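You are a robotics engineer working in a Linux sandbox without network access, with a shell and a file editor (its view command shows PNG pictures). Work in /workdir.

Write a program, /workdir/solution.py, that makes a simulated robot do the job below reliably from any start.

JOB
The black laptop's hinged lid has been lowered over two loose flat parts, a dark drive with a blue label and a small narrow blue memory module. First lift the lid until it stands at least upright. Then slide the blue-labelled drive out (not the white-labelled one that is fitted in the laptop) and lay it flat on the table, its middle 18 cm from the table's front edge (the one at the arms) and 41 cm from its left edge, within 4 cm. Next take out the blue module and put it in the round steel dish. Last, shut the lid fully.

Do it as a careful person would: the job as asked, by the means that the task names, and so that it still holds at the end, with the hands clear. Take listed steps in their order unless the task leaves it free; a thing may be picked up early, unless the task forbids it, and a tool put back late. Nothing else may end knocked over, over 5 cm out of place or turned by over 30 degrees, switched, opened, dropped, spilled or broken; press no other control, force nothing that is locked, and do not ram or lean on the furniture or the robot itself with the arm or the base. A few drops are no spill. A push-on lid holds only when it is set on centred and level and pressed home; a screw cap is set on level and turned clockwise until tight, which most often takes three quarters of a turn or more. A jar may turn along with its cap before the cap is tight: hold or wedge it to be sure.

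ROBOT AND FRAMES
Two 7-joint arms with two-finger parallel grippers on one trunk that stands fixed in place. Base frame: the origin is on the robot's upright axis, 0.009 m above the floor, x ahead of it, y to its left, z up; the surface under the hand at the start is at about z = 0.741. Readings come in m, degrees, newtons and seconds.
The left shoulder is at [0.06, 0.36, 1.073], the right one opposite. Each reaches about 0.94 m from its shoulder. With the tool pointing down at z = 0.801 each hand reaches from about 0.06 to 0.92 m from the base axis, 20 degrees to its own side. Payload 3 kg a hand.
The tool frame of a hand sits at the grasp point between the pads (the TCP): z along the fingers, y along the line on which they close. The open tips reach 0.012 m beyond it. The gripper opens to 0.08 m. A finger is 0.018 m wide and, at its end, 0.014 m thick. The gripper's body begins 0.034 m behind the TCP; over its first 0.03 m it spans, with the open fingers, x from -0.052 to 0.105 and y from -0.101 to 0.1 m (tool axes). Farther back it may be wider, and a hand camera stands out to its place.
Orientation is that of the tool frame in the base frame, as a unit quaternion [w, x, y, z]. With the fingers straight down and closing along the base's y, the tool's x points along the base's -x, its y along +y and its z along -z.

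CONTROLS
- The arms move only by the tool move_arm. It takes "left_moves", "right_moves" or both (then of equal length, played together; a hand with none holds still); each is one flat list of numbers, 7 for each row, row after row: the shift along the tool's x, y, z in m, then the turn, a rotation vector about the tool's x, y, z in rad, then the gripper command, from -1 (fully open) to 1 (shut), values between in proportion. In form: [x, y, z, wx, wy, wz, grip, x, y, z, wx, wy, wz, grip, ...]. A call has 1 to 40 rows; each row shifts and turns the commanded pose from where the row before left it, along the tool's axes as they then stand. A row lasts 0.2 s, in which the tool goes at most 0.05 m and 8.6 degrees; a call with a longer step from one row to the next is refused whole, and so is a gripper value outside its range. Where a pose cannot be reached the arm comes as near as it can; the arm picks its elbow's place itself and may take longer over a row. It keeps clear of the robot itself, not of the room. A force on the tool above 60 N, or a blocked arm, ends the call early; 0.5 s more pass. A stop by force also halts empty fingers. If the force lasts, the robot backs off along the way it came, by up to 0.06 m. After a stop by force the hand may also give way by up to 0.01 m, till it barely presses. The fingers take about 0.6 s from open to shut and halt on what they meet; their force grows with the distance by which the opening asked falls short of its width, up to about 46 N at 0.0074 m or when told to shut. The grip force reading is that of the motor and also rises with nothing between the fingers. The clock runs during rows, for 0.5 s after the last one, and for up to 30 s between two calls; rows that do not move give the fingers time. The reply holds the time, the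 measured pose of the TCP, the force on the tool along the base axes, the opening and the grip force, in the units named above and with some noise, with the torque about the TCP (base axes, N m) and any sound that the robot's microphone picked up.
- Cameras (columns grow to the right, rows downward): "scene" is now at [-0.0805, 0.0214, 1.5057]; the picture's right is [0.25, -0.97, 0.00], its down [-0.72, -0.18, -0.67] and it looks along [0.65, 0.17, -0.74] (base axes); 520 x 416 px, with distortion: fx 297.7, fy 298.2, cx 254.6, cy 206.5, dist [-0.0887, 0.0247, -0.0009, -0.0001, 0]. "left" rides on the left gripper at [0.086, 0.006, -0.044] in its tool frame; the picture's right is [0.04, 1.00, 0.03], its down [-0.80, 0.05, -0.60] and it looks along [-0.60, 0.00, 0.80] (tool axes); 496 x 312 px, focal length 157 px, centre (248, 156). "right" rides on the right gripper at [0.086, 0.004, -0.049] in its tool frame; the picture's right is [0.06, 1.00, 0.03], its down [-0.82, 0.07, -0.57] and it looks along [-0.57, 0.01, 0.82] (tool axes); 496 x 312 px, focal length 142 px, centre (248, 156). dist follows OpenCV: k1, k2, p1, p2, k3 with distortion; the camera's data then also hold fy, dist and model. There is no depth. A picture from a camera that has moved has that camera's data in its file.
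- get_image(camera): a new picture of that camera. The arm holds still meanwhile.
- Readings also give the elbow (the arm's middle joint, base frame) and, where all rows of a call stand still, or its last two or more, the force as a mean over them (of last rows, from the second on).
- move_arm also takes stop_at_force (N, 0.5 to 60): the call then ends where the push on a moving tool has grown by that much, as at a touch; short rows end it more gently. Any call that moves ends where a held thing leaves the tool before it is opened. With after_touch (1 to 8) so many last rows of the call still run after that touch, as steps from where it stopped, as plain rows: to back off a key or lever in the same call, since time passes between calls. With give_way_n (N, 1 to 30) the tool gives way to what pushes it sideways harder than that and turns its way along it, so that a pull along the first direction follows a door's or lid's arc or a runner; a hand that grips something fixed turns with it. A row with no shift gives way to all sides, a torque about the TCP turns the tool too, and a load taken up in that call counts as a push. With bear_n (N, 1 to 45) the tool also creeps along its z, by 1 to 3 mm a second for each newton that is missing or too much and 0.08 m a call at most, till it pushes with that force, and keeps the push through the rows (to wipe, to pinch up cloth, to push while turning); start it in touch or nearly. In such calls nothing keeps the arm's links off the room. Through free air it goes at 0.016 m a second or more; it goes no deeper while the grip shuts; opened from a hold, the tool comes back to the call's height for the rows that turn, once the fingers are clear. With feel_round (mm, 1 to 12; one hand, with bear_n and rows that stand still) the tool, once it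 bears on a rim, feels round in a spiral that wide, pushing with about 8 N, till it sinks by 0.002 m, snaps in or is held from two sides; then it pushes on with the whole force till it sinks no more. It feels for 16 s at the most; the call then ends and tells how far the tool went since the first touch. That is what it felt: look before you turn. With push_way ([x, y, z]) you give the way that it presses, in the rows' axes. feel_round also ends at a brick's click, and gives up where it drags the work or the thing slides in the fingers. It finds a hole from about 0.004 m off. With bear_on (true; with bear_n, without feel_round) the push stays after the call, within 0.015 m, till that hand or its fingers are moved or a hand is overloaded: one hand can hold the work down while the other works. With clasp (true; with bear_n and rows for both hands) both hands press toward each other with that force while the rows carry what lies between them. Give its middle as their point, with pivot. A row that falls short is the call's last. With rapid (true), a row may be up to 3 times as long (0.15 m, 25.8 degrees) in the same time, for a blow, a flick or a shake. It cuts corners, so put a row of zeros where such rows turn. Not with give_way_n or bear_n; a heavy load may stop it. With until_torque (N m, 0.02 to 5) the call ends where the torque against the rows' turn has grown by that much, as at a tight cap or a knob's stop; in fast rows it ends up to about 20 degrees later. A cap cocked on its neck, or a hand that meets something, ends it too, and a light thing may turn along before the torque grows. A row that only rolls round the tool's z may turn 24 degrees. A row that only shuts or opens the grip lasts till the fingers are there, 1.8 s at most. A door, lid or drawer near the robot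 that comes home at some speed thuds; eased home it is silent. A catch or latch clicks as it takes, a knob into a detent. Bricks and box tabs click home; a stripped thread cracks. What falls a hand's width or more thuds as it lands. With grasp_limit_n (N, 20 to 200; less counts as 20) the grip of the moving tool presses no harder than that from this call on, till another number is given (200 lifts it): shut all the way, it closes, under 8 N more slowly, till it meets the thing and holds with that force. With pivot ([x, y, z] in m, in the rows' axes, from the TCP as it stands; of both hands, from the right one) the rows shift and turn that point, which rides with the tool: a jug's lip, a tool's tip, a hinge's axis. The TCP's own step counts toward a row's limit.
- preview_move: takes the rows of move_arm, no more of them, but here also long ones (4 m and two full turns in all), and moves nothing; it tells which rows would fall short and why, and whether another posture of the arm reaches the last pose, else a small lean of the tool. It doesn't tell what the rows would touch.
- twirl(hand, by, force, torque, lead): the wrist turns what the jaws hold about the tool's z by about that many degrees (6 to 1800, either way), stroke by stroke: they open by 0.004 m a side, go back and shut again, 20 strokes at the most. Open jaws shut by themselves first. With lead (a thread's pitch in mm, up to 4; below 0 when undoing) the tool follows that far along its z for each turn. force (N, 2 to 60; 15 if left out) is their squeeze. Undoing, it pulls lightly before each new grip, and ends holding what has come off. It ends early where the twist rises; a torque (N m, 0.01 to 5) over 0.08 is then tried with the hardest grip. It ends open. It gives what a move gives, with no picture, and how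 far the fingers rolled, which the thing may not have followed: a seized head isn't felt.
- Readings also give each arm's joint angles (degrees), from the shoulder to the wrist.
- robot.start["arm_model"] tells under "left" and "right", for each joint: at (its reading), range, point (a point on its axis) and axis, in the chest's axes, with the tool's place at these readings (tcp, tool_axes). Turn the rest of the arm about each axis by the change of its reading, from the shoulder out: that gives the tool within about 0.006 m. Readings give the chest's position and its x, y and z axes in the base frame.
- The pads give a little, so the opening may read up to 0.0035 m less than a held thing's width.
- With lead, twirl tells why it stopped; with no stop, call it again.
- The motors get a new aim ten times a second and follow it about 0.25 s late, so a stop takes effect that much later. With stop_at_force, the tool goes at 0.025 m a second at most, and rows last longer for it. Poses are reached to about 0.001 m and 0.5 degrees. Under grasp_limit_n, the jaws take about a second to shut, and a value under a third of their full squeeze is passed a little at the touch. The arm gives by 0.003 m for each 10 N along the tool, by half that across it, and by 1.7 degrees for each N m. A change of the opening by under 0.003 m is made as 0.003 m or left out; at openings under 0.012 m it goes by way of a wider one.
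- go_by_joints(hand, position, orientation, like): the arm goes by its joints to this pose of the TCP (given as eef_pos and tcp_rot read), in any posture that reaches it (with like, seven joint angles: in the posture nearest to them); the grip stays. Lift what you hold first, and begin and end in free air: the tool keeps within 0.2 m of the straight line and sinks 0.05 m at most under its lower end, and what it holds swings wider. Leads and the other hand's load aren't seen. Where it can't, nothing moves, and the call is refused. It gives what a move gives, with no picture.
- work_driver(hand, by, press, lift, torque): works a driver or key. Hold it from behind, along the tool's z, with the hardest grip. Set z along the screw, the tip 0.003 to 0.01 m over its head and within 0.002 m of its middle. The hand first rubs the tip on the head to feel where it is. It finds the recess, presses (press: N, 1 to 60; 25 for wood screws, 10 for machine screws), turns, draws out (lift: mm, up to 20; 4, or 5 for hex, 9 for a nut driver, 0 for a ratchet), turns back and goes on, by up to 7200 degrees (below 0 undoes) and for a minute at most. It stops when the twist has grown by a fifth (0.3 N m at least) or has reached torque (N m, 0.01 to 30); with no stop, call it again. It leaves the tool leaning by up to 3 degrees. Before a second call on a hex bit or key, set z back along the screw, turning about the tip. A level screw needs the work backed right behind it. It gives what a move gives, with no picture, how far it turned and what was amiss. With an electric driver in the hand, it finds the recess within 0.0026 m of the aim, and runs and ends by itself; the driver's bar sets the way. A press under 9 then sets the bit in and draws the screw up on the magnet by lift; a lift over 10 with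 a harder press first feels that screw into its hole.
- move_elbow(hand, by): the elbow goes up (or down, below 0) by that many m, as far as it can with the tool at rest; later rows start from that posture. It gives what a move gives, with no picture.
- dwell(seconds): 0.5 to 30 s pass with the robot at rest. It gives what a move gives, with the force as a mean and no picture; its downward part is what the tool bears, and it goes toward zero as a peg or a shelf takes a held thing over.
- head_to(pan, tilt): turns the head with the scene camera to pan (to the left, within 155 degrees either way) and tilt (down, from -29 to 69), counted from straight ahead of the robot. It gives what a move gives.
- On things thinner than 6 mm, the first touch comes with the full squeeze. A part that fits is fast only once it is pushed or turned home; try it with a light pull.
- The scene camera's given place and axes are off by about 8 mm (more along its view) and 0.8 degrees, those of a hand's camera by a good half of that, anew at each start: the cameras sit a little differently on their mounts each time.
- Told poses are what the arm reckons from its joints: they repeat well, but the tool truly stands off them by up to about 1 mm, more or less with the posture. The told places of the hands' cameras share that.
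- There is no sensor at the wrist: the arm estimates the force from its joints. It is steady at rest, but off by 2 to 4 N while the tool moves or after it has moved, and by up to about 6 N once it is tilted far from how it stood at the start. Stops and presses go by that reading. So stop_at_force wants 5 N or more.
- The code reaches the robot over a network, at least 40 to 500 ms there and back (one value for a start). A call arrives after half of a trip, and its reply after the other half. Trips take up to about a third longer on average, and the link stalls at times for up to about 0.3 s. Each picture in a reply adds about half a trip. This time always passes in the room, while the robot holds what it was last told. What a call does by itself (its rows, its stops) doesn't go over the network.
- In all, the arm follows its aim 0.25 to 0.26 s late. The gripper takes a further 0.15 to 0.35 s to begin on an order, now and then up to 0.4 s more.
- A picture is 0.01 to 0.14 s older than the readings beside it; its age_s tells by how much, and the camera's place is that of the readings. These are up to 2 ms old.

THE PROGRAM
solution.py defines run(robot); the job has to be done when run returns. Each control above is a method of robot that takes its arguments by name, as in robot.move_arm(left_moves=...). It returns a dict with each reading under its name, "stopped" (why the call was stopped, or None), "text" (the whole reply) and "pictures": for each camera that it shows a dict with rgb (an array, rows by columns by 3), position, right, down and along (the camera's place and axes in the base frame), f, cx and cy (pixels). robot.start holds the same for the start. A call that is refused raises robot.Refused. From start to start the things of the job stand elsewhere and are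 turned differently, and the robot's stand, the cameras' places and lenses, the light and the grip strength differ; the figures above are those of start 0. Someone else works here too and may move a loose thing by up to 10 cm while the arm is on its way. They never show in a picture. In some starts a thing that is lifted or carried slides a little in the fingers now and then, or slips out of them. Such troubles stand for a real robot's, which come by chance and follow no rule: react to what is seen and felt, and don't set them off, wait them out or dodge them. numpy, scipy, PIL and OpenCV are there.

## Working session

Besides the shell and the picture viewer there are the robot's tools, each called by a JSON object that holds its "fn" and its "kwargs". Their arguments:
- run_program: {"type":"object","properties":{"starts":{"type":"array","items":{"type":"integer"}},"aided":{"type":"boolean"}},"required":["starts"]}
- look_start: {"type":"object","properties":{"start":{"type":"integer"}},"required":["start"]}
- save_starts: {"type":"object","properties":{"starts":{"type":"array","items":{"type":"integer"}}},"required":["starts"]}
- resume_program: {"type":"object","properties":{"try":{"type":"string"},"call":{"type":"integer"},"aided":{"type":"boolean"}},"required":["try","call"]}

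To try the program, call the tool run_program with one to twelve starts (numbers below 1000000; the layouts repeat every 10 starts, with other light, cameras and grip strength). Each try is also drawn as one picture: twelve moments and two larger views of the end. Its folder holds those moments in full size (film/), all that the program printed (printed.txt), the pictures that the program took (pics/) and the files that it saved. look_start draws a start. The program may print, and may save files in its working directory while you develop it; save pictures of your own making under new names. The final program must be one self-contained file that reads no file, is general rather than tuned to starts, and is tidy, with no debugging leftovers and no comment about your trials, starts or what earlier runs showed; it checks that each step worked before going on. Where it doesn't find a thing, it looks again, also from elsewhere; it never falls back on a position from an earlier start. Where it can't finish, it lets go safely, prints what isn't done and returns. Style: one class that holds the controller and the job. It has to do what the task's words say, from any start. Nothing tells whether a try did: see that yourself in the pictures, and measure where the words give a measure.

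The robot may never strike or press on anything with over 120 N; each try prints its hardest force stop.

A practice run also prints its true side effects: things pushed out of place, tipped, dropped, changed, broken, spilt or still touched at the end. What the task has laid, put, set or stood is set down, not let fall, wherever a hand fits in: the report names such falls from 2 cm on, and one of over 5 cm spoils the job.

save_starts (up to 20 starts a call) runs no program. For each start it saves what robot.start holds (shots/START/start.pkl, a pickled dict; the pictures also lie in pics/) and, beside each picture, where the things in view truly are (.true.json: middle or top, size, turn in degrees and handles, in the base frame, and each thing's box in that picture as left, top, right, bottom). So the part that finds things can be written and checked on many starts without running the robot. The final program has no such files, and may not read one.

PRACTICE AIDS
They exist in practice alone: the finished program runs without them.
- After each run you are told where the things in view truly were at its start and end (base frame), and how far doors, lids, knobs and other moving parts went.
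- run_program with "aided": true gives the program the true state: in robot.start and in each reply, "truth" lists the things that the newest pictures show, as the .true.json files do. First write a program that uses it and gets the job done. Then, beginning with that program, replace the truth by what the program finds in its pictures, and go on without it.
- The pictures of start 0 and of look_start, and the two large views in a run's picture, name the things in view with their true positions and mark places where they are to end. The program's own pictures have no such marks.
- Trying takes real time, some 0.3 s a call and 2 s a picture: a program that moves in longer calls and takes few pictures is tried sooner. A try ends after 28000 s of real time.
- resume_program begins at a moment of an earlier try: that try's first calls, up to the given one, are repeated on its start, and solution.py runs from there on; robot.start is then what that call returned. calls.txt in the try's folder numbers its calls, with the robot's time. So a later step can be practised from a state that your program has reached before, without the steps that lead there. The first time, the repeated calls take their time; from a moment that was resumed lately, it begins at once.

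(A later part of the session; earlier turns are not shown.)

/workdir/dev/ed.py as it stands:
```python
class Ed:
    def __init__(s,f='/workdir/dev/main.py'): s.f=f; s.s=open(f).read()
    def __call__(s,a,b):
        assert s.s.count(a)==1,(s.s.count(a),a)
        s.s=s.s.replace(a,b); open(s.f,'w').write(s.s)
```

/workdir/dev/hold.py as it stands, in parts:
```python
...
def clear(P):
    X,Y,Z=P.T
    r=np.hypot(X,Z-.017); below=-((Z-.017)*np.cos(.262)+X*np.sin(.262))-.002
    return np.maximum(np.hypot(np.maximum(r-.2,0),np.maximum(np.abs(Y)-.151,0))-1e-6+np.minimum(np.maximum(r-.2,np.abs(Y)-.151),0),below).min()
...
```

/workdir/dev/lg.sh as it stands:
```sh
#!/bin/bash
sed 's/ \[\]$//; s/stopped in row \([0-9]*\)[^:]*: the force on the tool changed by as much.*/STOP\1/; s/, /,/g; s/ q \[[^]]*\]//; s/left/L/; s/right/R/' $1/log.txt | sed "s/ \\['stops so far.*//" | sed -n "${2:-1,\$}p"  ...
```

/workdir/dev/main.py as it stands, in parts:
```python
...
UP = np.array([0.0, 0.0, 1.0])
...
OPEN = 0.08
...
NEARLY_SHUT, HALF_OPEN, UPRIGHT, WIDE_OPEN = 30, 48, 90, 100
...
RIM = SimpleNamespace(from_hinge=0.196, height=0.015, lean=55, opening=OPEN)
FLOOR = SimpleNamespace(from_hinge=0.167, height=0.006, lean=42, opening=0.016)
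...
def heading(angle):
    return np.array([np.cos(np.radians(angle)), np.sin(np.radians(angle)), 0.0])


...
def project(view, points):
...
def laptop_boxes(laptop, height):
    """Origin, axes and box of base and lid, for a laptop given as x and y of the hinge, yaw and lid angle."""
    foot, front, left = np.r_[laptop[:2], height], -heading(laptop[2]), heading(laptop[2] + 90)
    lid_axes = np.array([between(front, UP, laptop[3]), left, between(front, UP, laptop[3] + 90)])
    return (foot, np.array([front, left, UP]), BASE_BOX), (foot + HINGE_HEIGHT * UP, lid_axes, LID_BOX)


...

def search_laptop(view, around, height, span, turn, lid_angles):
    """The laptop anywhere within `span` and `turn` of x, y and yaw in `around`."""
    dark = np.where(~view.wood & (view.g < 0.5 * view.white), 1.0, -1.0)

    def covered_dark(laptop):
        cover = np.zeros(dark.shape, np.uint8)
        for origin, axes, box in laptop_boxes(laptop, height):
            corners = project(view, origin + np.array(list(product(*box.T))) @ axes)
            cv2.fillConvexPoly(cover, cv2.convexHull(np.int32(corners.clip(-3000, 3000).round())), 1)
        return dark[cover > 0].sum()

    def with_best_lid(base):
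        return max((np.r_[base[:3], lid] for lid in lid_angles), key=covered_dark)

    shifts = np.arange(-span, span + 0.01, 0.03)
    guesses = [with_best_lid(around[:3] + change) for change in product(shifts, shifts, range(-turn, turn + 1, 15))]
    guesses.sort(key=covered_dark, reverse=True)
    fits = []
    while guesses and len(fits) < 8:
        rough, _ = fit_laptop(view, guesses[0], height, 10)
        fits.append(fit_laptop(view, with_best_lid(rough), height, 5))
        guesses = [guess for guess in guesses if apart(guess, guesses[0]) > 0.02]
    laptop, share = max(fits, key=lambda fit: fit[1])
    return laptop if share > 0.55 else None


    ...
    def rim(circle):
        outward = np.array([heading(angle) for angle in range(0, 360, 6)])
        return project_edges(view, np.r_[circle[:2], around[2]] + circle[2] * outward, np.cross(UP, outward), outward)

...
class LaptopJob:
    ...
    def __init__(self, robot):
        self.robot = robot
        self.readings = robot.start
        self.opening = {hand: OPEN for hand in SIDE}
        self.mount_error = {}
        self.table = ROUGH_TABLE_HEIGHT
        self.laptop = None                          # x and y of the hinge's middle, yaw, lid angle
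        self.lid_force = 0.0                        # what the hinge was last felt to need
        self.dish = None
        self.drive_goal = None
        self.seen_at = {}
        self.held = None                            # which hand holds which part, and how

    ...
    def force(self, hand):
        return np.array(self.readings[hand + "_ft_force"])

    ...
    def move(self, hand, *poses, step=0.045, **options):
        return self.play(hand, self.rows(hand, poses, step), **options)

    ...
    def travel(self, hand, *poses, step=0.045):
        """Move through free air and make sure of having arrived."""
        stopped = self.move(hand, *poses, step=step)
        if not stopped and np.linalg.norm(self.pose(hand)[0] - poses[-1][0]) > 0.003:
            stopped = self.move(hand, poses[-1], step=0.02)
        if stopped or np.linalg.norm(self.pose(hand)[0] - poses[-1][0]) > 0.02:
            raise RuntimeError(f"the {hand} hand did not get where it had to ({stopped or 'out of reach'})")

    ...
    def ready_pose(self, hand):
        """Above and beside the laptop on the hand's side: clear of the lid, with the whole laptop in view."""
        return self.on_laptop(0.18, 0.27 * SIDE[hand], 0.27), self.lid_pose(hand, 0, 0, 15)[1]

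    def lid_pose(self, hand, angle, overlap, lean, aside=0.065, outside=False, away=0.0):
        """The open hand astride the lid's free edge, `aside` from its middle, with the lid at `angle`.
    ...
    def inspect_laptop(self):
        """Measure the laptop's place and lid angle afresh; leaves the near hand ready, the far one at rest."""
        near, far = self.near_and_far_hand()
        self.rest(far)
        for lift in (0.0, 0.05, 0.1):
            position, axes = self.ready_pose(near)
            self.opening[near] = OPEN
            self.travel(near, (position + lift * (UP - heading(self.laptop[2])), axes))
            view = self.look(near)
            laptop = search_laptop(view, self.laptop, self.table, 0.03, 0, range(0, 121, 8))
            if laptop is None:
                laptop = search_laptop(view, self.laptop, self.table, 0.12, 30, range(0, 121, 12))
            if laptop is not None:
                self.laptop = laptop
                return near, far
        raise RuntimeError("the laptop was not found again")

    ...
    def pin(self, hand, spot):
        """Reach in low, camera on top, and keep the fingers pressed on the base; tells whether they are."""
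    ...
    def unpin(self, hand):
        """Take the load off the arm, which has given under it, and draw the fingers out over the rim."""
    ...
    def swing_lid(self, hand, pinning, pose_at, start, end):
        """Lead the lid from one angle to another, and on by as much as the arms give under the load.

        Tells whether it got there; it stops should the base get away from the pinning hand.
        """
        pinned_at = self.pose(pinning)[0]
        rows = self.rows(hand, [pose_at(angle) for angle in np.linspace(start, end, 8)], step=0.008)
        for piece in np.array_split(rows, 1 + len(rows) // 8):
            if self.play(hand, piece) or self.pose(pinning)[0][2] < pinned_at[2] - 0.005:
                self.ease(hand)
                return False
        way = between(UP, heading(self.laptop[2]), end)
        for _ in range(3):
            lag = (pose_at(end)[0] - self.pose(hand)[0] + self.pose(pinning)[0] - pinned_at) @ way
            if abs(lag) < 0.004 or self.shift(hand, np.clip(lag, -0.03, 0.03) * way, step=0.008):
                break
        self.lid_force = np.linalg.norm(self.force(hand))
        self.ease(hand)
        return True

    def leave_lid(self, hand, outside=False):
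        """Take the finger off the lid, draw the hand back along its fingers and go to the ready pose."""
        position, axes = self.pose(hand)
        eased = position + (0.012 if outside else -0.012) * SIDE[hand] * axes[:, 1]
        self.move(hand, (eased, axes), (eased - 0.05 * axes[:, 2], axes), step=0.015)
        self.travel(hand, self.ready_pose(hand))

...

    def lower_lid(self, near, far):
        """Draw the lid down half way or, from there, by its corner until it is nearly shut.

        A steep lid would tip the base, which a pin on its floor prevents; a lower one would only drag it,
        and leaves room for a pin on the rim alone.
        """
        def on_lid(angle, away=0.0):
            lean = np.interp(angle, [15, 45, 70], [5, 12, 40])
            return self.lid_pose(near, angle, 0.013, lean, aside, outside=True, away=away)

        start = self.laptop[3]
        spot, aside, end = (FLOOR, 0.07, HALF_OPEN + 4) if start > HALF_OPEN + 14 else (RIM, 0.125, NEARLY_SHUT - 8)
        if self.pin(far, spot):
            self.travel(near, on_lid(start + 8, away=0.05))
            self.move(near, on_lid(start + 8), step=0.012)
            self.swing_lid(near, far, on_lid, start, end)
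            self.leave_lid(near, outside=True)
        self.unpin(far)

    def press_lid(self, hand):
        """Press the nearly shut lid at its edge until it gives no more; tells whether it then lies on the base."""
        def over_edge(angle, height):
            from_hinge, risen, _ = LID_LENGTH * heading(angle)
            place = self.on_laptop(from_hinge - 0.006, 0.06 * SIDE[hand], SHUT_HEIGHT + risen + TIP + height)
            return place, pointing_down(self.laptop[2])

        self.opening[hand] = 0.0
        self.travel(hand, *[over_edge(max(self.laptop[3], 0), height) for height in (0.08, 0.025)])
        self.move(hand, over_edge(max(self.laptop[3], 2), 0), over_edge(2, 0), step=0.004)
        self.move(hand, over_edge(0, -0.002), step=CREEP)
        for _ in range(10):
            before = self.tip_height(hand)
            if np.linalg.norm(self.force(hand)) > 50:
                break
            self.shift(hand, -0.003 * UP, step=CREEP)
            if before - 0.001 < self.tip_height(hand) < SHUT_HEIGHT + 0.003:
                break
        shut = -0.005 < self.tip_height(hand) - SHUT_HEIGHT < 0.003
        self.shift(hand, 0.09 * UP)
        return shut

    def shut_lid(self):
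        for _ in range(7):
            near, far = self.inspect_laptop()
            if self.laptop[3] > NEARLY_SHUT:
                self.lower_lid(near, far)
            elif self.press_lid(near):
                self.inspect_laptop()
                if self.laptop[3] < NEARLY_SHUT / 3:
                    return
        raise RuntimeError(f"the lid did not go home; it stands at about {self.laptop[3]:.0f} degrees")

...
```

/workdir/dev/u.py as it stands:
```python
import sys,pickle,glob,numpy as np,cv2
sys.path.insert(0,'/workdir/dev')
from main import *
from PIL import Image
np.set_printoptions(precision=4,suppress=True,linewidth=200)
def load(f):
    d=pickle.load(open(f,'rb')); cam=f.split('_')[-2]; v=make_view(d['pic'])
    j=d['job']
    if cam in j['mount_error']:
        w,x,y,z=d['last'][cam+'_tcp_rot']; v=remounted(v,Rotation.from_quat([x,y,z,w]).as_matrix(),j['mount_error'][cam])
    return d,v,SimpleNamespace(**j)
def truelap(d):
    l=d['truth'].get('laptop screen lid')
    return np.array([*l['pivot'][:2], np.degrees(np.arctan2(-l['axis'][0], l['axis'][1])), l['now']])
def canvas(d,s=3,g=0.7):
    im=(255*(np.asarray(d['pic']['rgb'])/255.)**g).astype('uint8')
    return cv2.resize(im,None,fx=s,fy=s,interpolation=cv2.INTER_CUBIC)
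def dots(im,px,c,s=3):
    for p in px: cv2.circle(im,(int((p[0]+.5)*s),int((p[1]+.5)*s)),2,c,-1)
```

View /workdir/dev/m.png

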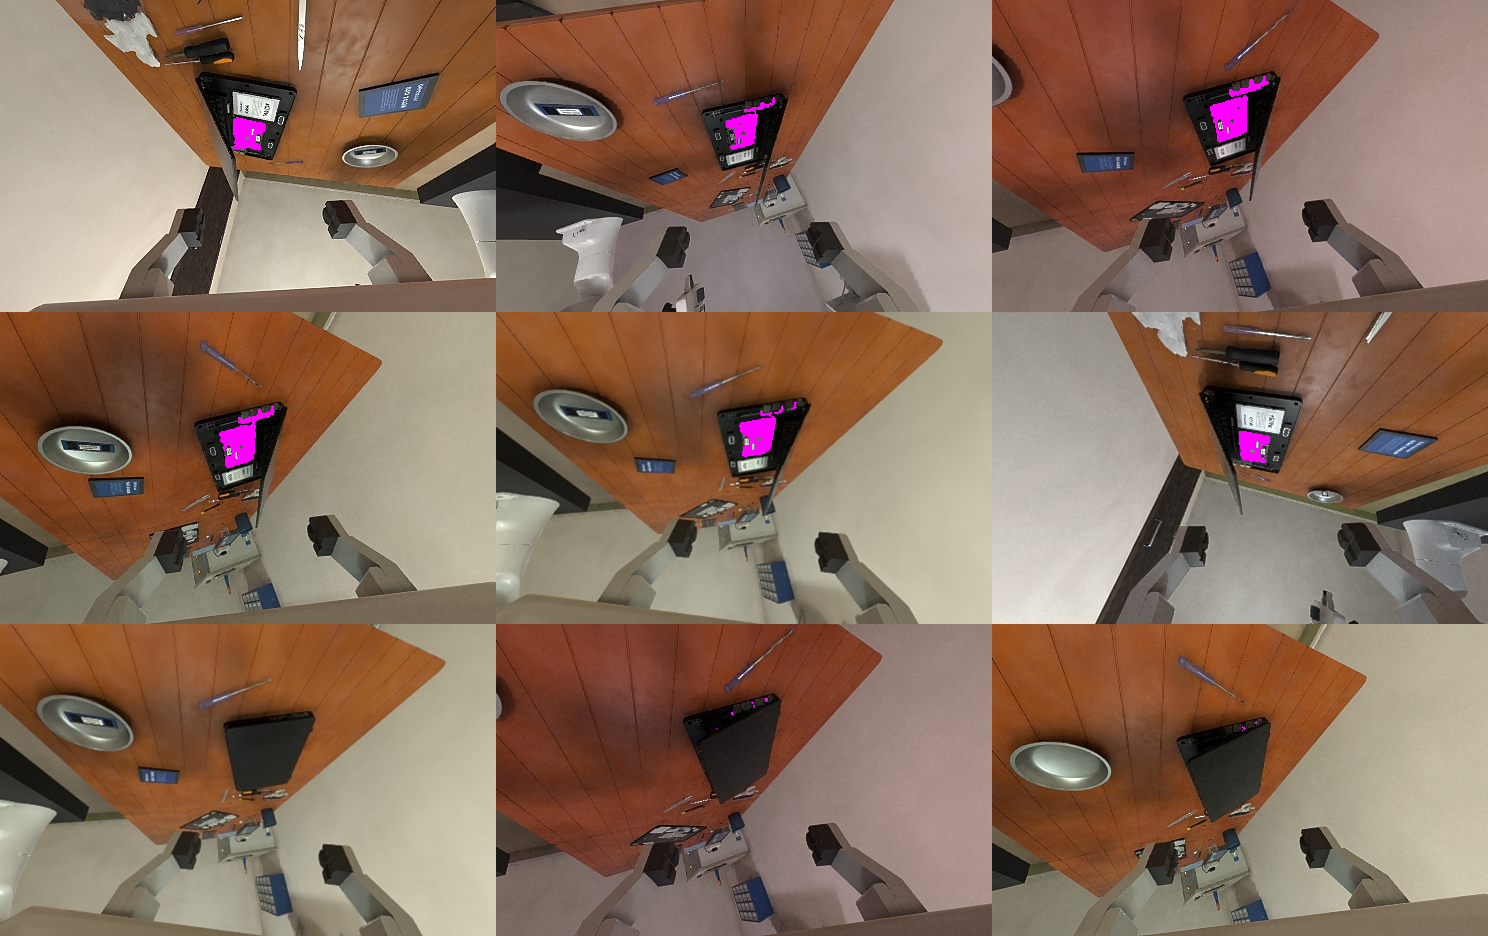

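```bash
cd /workdir && python - <<'EOF'
import sys,re; sys.path.insert(0,'/workdir/dev')
from ed import Ed
e=Ed()
s=open('dev/main.py').read()
old=s[s.index('def search_laptop('):s.index('    def with_best_lid(base)')]
e(old,'''def search_laptop(view, around, height, span, turn, lid_angles):
    """The laptop anywhere within `span` and `turn` of x, y and yaw in `around`.

    A lid seen edge on leaves the outline of a shut one, but does not hide the green board.
    """
    dark = np.where(~view.wood & (view.g < 0.5 * view.white), 1.0, -1.0)
    green = (view.redness < -0.1) & (view.g > view.b)

    def cover(origin, axes, box):
        corners = np.int32(project(view, origin + np.array(list(product(*box.T))) @ axes).clip(-3000, 3000).round())
        return cv2.fillConvexPoly(np.zeros(dark.shape, np.uint8), cv2.convexHull(corners), 1) > 0

    def covered_dark(laptop):
        base, lid = (cover(*box) for box in laptop_boxes(laptop, height))
        return dark[base | lid].sum() - 3 * np.count_nonzero(green & lid)

''')
EOF
cat > dev/ti.py <<'EOF'
import sys; sys.path.insert(0,'/workdir/dev')
import os; os.environ['OMP_NUM_THREADS']='1'; os.environ['OPENBLAS_NUM_THREADS']='1'
from u import *
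import main as M, time
from multiprocessing import Pool
SH=[]; fl=M.fit_laptop
def f2(*a):
    r=fl(*a); SH.append(r[1]); return r
M.fit_laptop=f2
def one(f):
    d,v,j=load(f); SH.clear(); t=time.process_time()
    r=M.search_laptop(v,j.laptop,j.table,0.03,0,range(0,121,8))
    return f,truelap(d)[3],None if r is None else (r-truelap(d))*[1e3,1e3,1,1],max(SH[1::2]),time.process_time()-t
F=[]
for d in sys.argv[1:]:
    for l in open(d+'/log.txt'):
        if l.startswith('inspect'): F+=glob.glob(f"{d}/p{int(l.split()[1][1:]):02d}_*")
R=Pool(os.cpu_count()).map(one,F)
for f,a,e,sh,t in R:
    if e is None or abs(e[:2]).max()>6 or abs(e[2])>2 or abs(e[3])>2.5 or sh<0.66: print(f,round(a),e if e is None else e.round(1),round(sh,2))
for lo,hi in ((-1,3),(3,18),(18,35),(35,70),(70,130)):
    E=np.array([e for f,a,e,sh,t in R if lo<=a<hi and e is not None])
    if len(E): print(lo,hi,len(E),E.mean(0).round(1),E.std(0).round(1),abs(E).max(0).round(1))
print('cpu',np.mean([r[4] for r in R]))
EOF
nproc; time python dev/ti.py runs/014_* runs/02[0-7]_*
```

```text
2
runs/014_start33/p08_left_x.pkl 52 [-2.4 -5.6  0.1  3.2] 0.75
runs/014_start33/p10_left_x.pkl 52 [ 1.9 -3.9  0.5 12.6] 0.61
runs/022_start60/p26_left_x.pkl 0 [-1.6  1.8  0.3 -2.8] 0.88
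runs/022_start66/p06_left_x.pkl 100 [-6.5  1.2  0.3 -0.9] 0.98
runs/022_start66/p27_left_x.pkl 100 [-6.3  1.5  0.4 -1. ] 0.98
runs/022_start68/p32_left_x.pkl 13 [ 1.1  4.5  0.5 -0.5] 0.62
runs/024_start79/p34_left_x.pkl 10 None 0.55
runs/024_start79/p35_left_x.pkl 0 [-2.4  0.6 -0.1 -4.5] 0.8
runs/027_start33/p21_right_x.pkl 53 [-9.4  3.   3.1  0.8] 0.59
runs/027_start33/p22_right_x.pkl 53 [-2.1 -2.6 -0.1 -2.2] 0.57
runs/027_start33/p23_right_x.pkl 53 [-2.  -1.2  0.1  0.1] 0.58
runs/027_start33/p24_right_x.pkl 53 [-1.9 -1.4 -0.1 -2.4] 0.63
runs/027_start33/p25_right_x.pkl 53 [-2.2 -1.6  0.   0.1] 0.62
runs/027_start86/p22_left_x.pkl 52 [ 0.8  0.8  0.5 -2.8] 0.69
-1 3 53 [-0.9  0.9  0.3 -0.7] [1.9 2.3 0.4 0.9] [6.  5.4 1.  4.5]
3 18 108 [-0.9  0.9  0.1 -0.3] [1.8 2.1 0.4 0.8] [5.2 5.4 1.  2.5]
18 35 4 [-0.1  1.7  0.3  0.4] [1.3 2.  0.1 0.7] [1.8 5.1 0.5 1.5]
35 70 42 [-1.1  0.9  0.4  0.3] [1.8 3.  0.5 2.1] [ 9.4  5.9  3.1 12.6]
70 130 122 [-1.5  1.1  0.5 -0.7] [1.9 2.7 0.5 0.6] [6.5 5.9 1.3 2.5]
cpu 1.1379825930242429
real	3m20.077s
user	6m26.685s
sys	0m0.553s
```

```bash
cd /workdir && grep -h confirm runs/027_start{42,86,87,59}/log.txt; n=$(grep -n "inspect p20" runs/027_start42/log.txt | cut -d: -f1); dev/lg.sh runs/027_start42 "$n,$((n+44))" 170; n=$(grep -n "inspect p22" runs/027_start86/log.txt | cut -d: -f1); dev/lg.sh runs/027_start86 "$n,$((n+26))" 170; grep -n "see p.*drive\|pick\|carry" runs/027_start87/log.txt | sed 's/array//g; s/np.float64//g' | cut -c1-200
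```

```text
confirm p5 True err [-0.7 -3.6 -0.4  1.3] share 0.73
confirm p19 True err [0.7 2.  0.5 0.7] share 0.83
confirm p21 True err [0.4 2.3 0.2 0.6] share 0.85
confirm p5 True err [0.7 1.1 0.1 0.1] share 0.95
confirm p21 True err [ 0.8 -0.  -0.1 -0.3] share 0.8
confirm p23 True err [ 0.4  0.3 -0.1 -0. ] share 0.87
confirm p6 True err [-0.1 -3.6 -0.4 -0.1] share 0.55
confirm p20 True err [-0.3  0.7 -0.2 -0.2] share 0.62
confirm p22 True err [-0.3  0.4  0.3  0.5] share 0.55
confirm p5 True err [-0.5  1.1 -0.3 -0.4] share 0.94
confirm p21 True err [-1.   0.7 -0.1 -0.6] share 0.83
confirm p26 True err [-0.7  1.1 -0.   0.3] share 0.81
inspect p20 R [ 0.8807 -0.0117 -0.3036 54.3296] err [-2.3  4.3 -0.3  0.6] share 0.73
 t264.2 l p[ 0.6349 -0.0109  0.8062] tip45.0 F[-0.3,-0.3,-3.8] w0.0796  
confirm p21 True err [0.4 2.3 0.2 0.6] share 0.85
 t266.5 l p[ 0.6875 -0.0141  0.7846] tip23.4 F[0.2,0.6,-3.5] w0.0796  
 t269.4 l p[ 0.6878 -0.0147  0.7768] tip15.6 F[0.7,0.5,-4.8] w0.0796 stop_at_force TOUCH 
 t271.0 l p[ 0.6876 -0.0149  0.777 ] tip15.8 F[2.0,0.9,-4.0] w0.0796 stop_at_force TOUCH 
 t273.7 l p[ 0.6869 -0.0172  0.774 ] tip12.8 F[0.5,4.5,46.3] w0.0792 bear_n bear_on  
pin L True tip12.8 [0.5,4.5,46.3] 0.0792
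 t276.0 r p[ 0.7437 -0.1648  0.9567] tip195.5 F[-0.3,0.1,1.4] w0.0799  
 t277.7 r p[ 0.7653 -0.144   0.9195] tip158.3 F[0.2,-0.2,2.2] w0.0799  
 t279.6 r p[ 0.7342 -0.1437  0.9159] tip154.7 F[16.5,3.2,13.7] w0.0802  
 t281.6 r p[ 0.7077 -0.144   0.9029] tip141.7 F[25.2,3.5,36.0] w0.0802  
 t283.5 r p[ 0.6862 -0.1443  0.8667] tip105.5 F[23.3,3.2,35.7] w0.0802  
 t284.8 r p[ 0.6751 -0.1443  0.8471] tip85.9 F[22.4,2.0,37.3] w0.0802  
 t286.1 r p[ 0.6766 -0.144   0.8489] tip87.7 F[-4.8,-4.4,19.4] w0.0796  
 t287.2 r p[ 0.6764 -0.1446  0.8496] tip88.4 F[6.7,2.1,4.1] w0.0799  
swing_lid R True tip88.4 [6.7,2.1,4.1] 0.0799
 t289.1 r p[ 0.6816 -0.1653  0.8938] tip132.6 F[1.2,0.4,0.2] w0.0799  
 t290.6 r p[ 0.7037 -0.2852  1.02  ] tip258.8 F[1.9,-0.9,-0.5] w0.0799  
 t293.4 l p[ 0.6878 -0.0171  0.7761] tip14.9 F[0.4,0.7,5.8] w0.0796 bear_n  
 t294.7 l p[ 0.687  -0.0155  0.782 ] tip20.8 F[0.9,-0.1,-3.7] w0.0796  
 t296.1 l p[ 0.6871 -0.0157  0.7922] tip31.0 F[1.5,0.5,-0.9] w0.0796  
 t297.4 l p[ 0.6376 -0.0162  0.7975] tip36.3 F[2.8,-1.2,-4.3] w0.0796  
 t299.3 l p[ 0.577  -0.0173  0.8274] tip66.2 F[1.4,1.5,-3.4] w0.0796  
 t301.1 l p[0.5767 0.1025 0.9473] tip186.1 F[2.3,-1.4,-1.8] w0.0796  
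 t306.4 r p[ 0.7033 -0.2844  1.0208] tip259.6 F[1.6,-0.8,0.2] w0.0799  
inspect p22 R [ 0.8792 -0.0139 -0.304  23.6985] err [-1.8  5.1  0.3  1.5] share 0.87
 t311.8 r p[ 0.7066 -0.0718  0.8881] tip126.9 F[0.2,0.1,-0.5] w0.0  
 t317.7 r p[ 0.6915 -0.0733  0.811 ] tip49.8 F[-5.4,-7.3,40.5] w0.0  
 t323.2 r p[ 0.6894 -0.073   0.7848] tip23.6 F[-6.4,-6.4,45.3] w0.0  
 t324.5 r p[ 0.6895 -0.0729  0.7848] tip23.6 F[-8.5,-7.8,51.1] w0.0  
 t326.3 r p[ 0.6884 -0.0741  0.8489] tip87.7 F[-0.3,-1.0,0.1] w0.0  
press_lid R True tip87.7 [-0.3,-1.0,0.1] 0.0
 t329.6 r p[ 0.698  -0.2828  1.0198] tip258.6 F[0.7,-0.4,0.0] w0.0799  
inspect p23 R [ 0.8801 -0.0144 -0.7197  1.3492] err [-1.9  3.6 -0.1  1.3] share 0.87
 t334.7 r p[ 0.4837 -0.0781  0.8295] tip68.3 F[-0.1,-0.9,1.0] w0.0799  
 t335.6 r p[ 0.4823 -0.0821  0.8291] tip67.9 F[0.7,0.0,1.1] w0.0799  
dishlook p24 False [0.5013 0.2321] [0.501,0.232,0.76]
see p24 drive (array([ 0.4823,-0.0814, 0.7562]),178.3) [[0.48,-0.082,0.753],88.0,0] dish [0.5013 0.2321]
   truedish [[0.501,0.232,0.76],-104.0,0]
 t339.2 r p[ 0.4183 -0.3998  1.0795] tip318.3 F[1.2,-1.3,0.9] w0.0799  
 t341.6 l p[0.5565 0.2329 0.8497] tip88.5 F[-0.8,0.5,-0.8] w0.0796  
dishlook p25 True [0.5018 0.2314] [0.501,0.232,0.76]
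see p25 module (array([0.5008,0.2317,0.7552]),116.6) [[0.501,0.232,0.754],116.0,0] dish [0.5018 0.2314]
   truedish [[0.501,0.232,0.76],-104.0,0]
inspect p22 L [ 0.8637  0.0581 20.0995 51.977 ] err [ 0.7  0.1  0.2 -0. ] share 0.75
 t330.0 r p[ 0.6321 -0.0255  0.8124] tip44.6 F[3.5,-1.6,0.6] w0.0799  
confirm p23 True err [ 0.4  0.3 -0.1 -0. ] share 0.87
 t333.0 r p[ 0.6797 -0.0082  0.7912] tip23.4 F[2.2,-1.9,0.7] w0.0799  
 t336.4 r p[ 0.68   -0.0082  0.7815] tip13.7 F[3.7,-0.5,1.1] w0.0799 stop_at_force TOUCH 
 t338.4 r p[ 0.6798 -0.0081  0.7811] tip13.3 F[3.5,-1.5,-0.5] w0.0799 stop_at_force TOUCH 
 t341.5 r p[ 0.6799 -0.0081  0.7794] tip11.6 F[7.7,-2.7,45.0] w0.0796 bear_n bear_on  
pin R True tip11.6 [7.7,-2.7,45.0] 0.0796
 t344.1 l p[0.6741 0.15   0.9637] tip195.9 F[-1.0,1.3,0.8] w0.0799  
 t346.2 l p[0.7009 0.138  0.9242] tip156.4 F[-0.9,1.1,1.8] w0.0799  
 t348.6 l p[0.6698 0.1282 0.9156] tip147.8 F[9.5,5.5,12.2] w0.0799  
 t350.8 l p[0.643  0.1181 0.8891] tip121.3 F[2.9,6.1,16.4] w0.0799  
 t352.8 l p[0.6273 0.1118 0.8611] tip93.3 F[2.4,4.3,16.6] w0.0799  
 t354.2 l p[0.6226 0.11   0.8506] tip82.8 F[1.7,1.9,15.4] w0.0799  
 t355.5 l p[0.6225 0.1101 0.8514] tip83.6 F[4.4,3.0,4.9] w0.0799  
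swing_lid L True tip83.6 [4.4,3.0,4.9] 0.0799
 t357.5 l p[0.6205 0.1309 0.895 ] tip127.2 F[0.2,-0.3,1.1] w0.0799  
 t360.0 l p[0.6032 0.2504 1.0255] tip257.7 F[0.2,2.9,1.9] w0.0799  
 t363.0 r p[ 0.6785 -0.0077  0.7799] tip12.1 F[1.9,-1.3,5.1] w0.0796 bear_n  
 t364.6 r p[ 0.6792 -0.0078  0.7874] tip19.6 F[3.5,-1.3,-1.6] w0.0799  
 t366.3 r p[ 0.6786 -0.008   0.7971] tip29.3 F[4.4,-2.0,-2.6] w0.0799  
 t368.0 r p[ 0.633  -0.0256  0.8027] tip34.9 F[1.6,0.3,-0.4] w0.0799  
 t369.4 r p[ 0.5751 -0.045   0.8317] tip63.9 F[4.2,0.4,-0.6] w0.0799  
 t371.5 r p[ 0.6162 -0.1583  0.9527] tip184.9 F[3.2,-0.3,-1.7] w0.0799  
 t378.4 l p[0.6019 0.2524 1.0269] tip259.1 F[2.2,-0.5,0.9] w0.0799  
inspect p24 L [ 0.8609  0.0606 20.8565 20.4569] err [ 1.9  0.6  0.4 -0. ] share 0.99
 t384.3 l p[0.6744 0.0539 0.8847] tip116.9 F[0.0,0.2,2.2] w0.0  
51:see p8 drive (([ 0.7594, -0.023 ,  0.7666]), 103.3) [[0.759, -0.024, 0.762], -167.0, 0] dish [0.4851 0.1475]
58:see p9 drive (([ 0.7584, -0.0233,  0.7666]), 103.3) [[0.759, -0.024, 0.762], -167.0, 0] dish [0.483  0.1499]
63:pick right True tip11.0 [0.0, 1.5, -0.1] 0.069
69:carry right True tip32.0 [-0.3, 4.0, -1.7] 0.069
78:see p12 drive (([ 0.4918, -0.0401,  0.7566]), 6.9) [[0.491, -0.041, 0.752], 97.0, 0] dish [0.4852 0.1473]
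95:pick left True tip8.0 [0.2, 0.8, 0.8] 0.0209
104:carry left True tip32.4 [0.4, -1.0, -0.7] 0.0209
181:see p25 drive (([0.5506, 0.01  , 0.7566]), 7.4) [[0.55, 0.01, 0.753], 97.0, 0] dish [0.4851 0.1465]
188:see p26 drive (([0.5639, 0.0226, 0.7566]), 7.2) [[0.564, 0.023, 0.752], 97.0, 0] dish [0.4851 0.1465]
190:pick left False tip44.5 [0.7, -1.0, -0.3] 0.0796
194:see p27 drive (([0.5642, 0.0225, 0.7566]), 7.2) [[0.564, 0.023, 0.752], 97.0, 0] dish [0.4851 0.1465]
200:see p28 drive (([0.564 , 0.0228, 0.7566]), 7.4) [[0.564, 0.023, 0.752], 97.0, 0] dish [0.4851 0.1465]
206:pick left True tip0.1 [-0.8, -2.2, 1.4] 0.0692
211:carry left True tip33.1 [0.3, -0.6, -0.9] 0.0692
221:see p31 drive (([ 0.493 , -0.0397,  0.7566]), 40.7) [[0.492, -0.04, 0.752], -49.0, 0] dish [0.4852 0.1467]
```

```bash
cd /workdir && python - <<'EOF'
import sys,re; sys.path.insert(0,'/workdir/dev')
from ed import Ed
e=Ed()
s=open('dev/main.py').read()
old=s[s.index('    def lower_lid(self'):s.index('    def press_lid(self')]
e(old,'''    def lower_lid(self, near, far, spot, aside, end):
        """Pin the base at `spot` and draw the lid down to the angle `end`; tells whether it got there."""
        def on_lid(angle, away=0.0):
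            lean = np.interp(angle, [15, 45, 70], [5, 12, 40])
            return self.lid_pose(near, angle, 0.013, lean, aside, outside=True, away=away)

        start = self.laptop[3]
        if self.pin(far, spot):
            self.travel(near, on_lid(start + 8, away=0.05))
            self.move(near, on_lid(start + 8), step=0.012)
            if self.swing_lid(near, far, on_lid, start, end):
                self.laptop[3] = end
            self.leave_lid(near, outside=True)
        self.unpin(far)
        return self.laptop[3] == end

''')
e('''    def shut_lid(self):
        for _ in range(7):
            near, far = self.inspect_laptop()
            if self.laptop[3] > NEARLY_SHUT:
                self.lower_lid(near, far)
''','''    def shut_lid(self):
        """A steep lid would tip the base but for a pin on its floor; a lower one leaves room only on the rim."""
        for _ in range(7):
            near, far = self.inspect_laptop()
            if self.laptop[3] > HALF_OPEN + 14 and not self.lower_lid(near, far, FLOOR, 0.07, HALF_OPEN + 4):
                continue
            if self.laptop[3] > NEARLY_SHUT:
                self.lower_lid(near, far, RIM, 0.125, NEARLY_SHUT - 8)
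''')
e('''        self.lid_force = 0.0                        # what the hinge was last felt to need
''','')
e('''        self.lid_force = np.linalg.norm(self.force(hand))
''','')
e('''        for lift in (0.0, 0.05, 0.1):
            position, axes = self.ready_pose(near)
            self.opening[near] = OPEN
            self.travel(near, (position + lift * (UP - heading(self.laptop[2])), axes))
''','''        for nearer, higher in ((0.0, 0.0), (0.05, 0.05), (0.14, -0.04), (0.1, 0.1)):
            position, axes = self.ready_pose(near)
            self.opening[near] = OPEN
            self.travel(near, (position - nearer * heading(self.laptop[2]) + higher * UP, axes))
''')
EOF
cat dev/main.py dev/hook.py > solution.py; python -c "import solution"; awk 'length>120' dev/main.py
```

```text
(no output)
```

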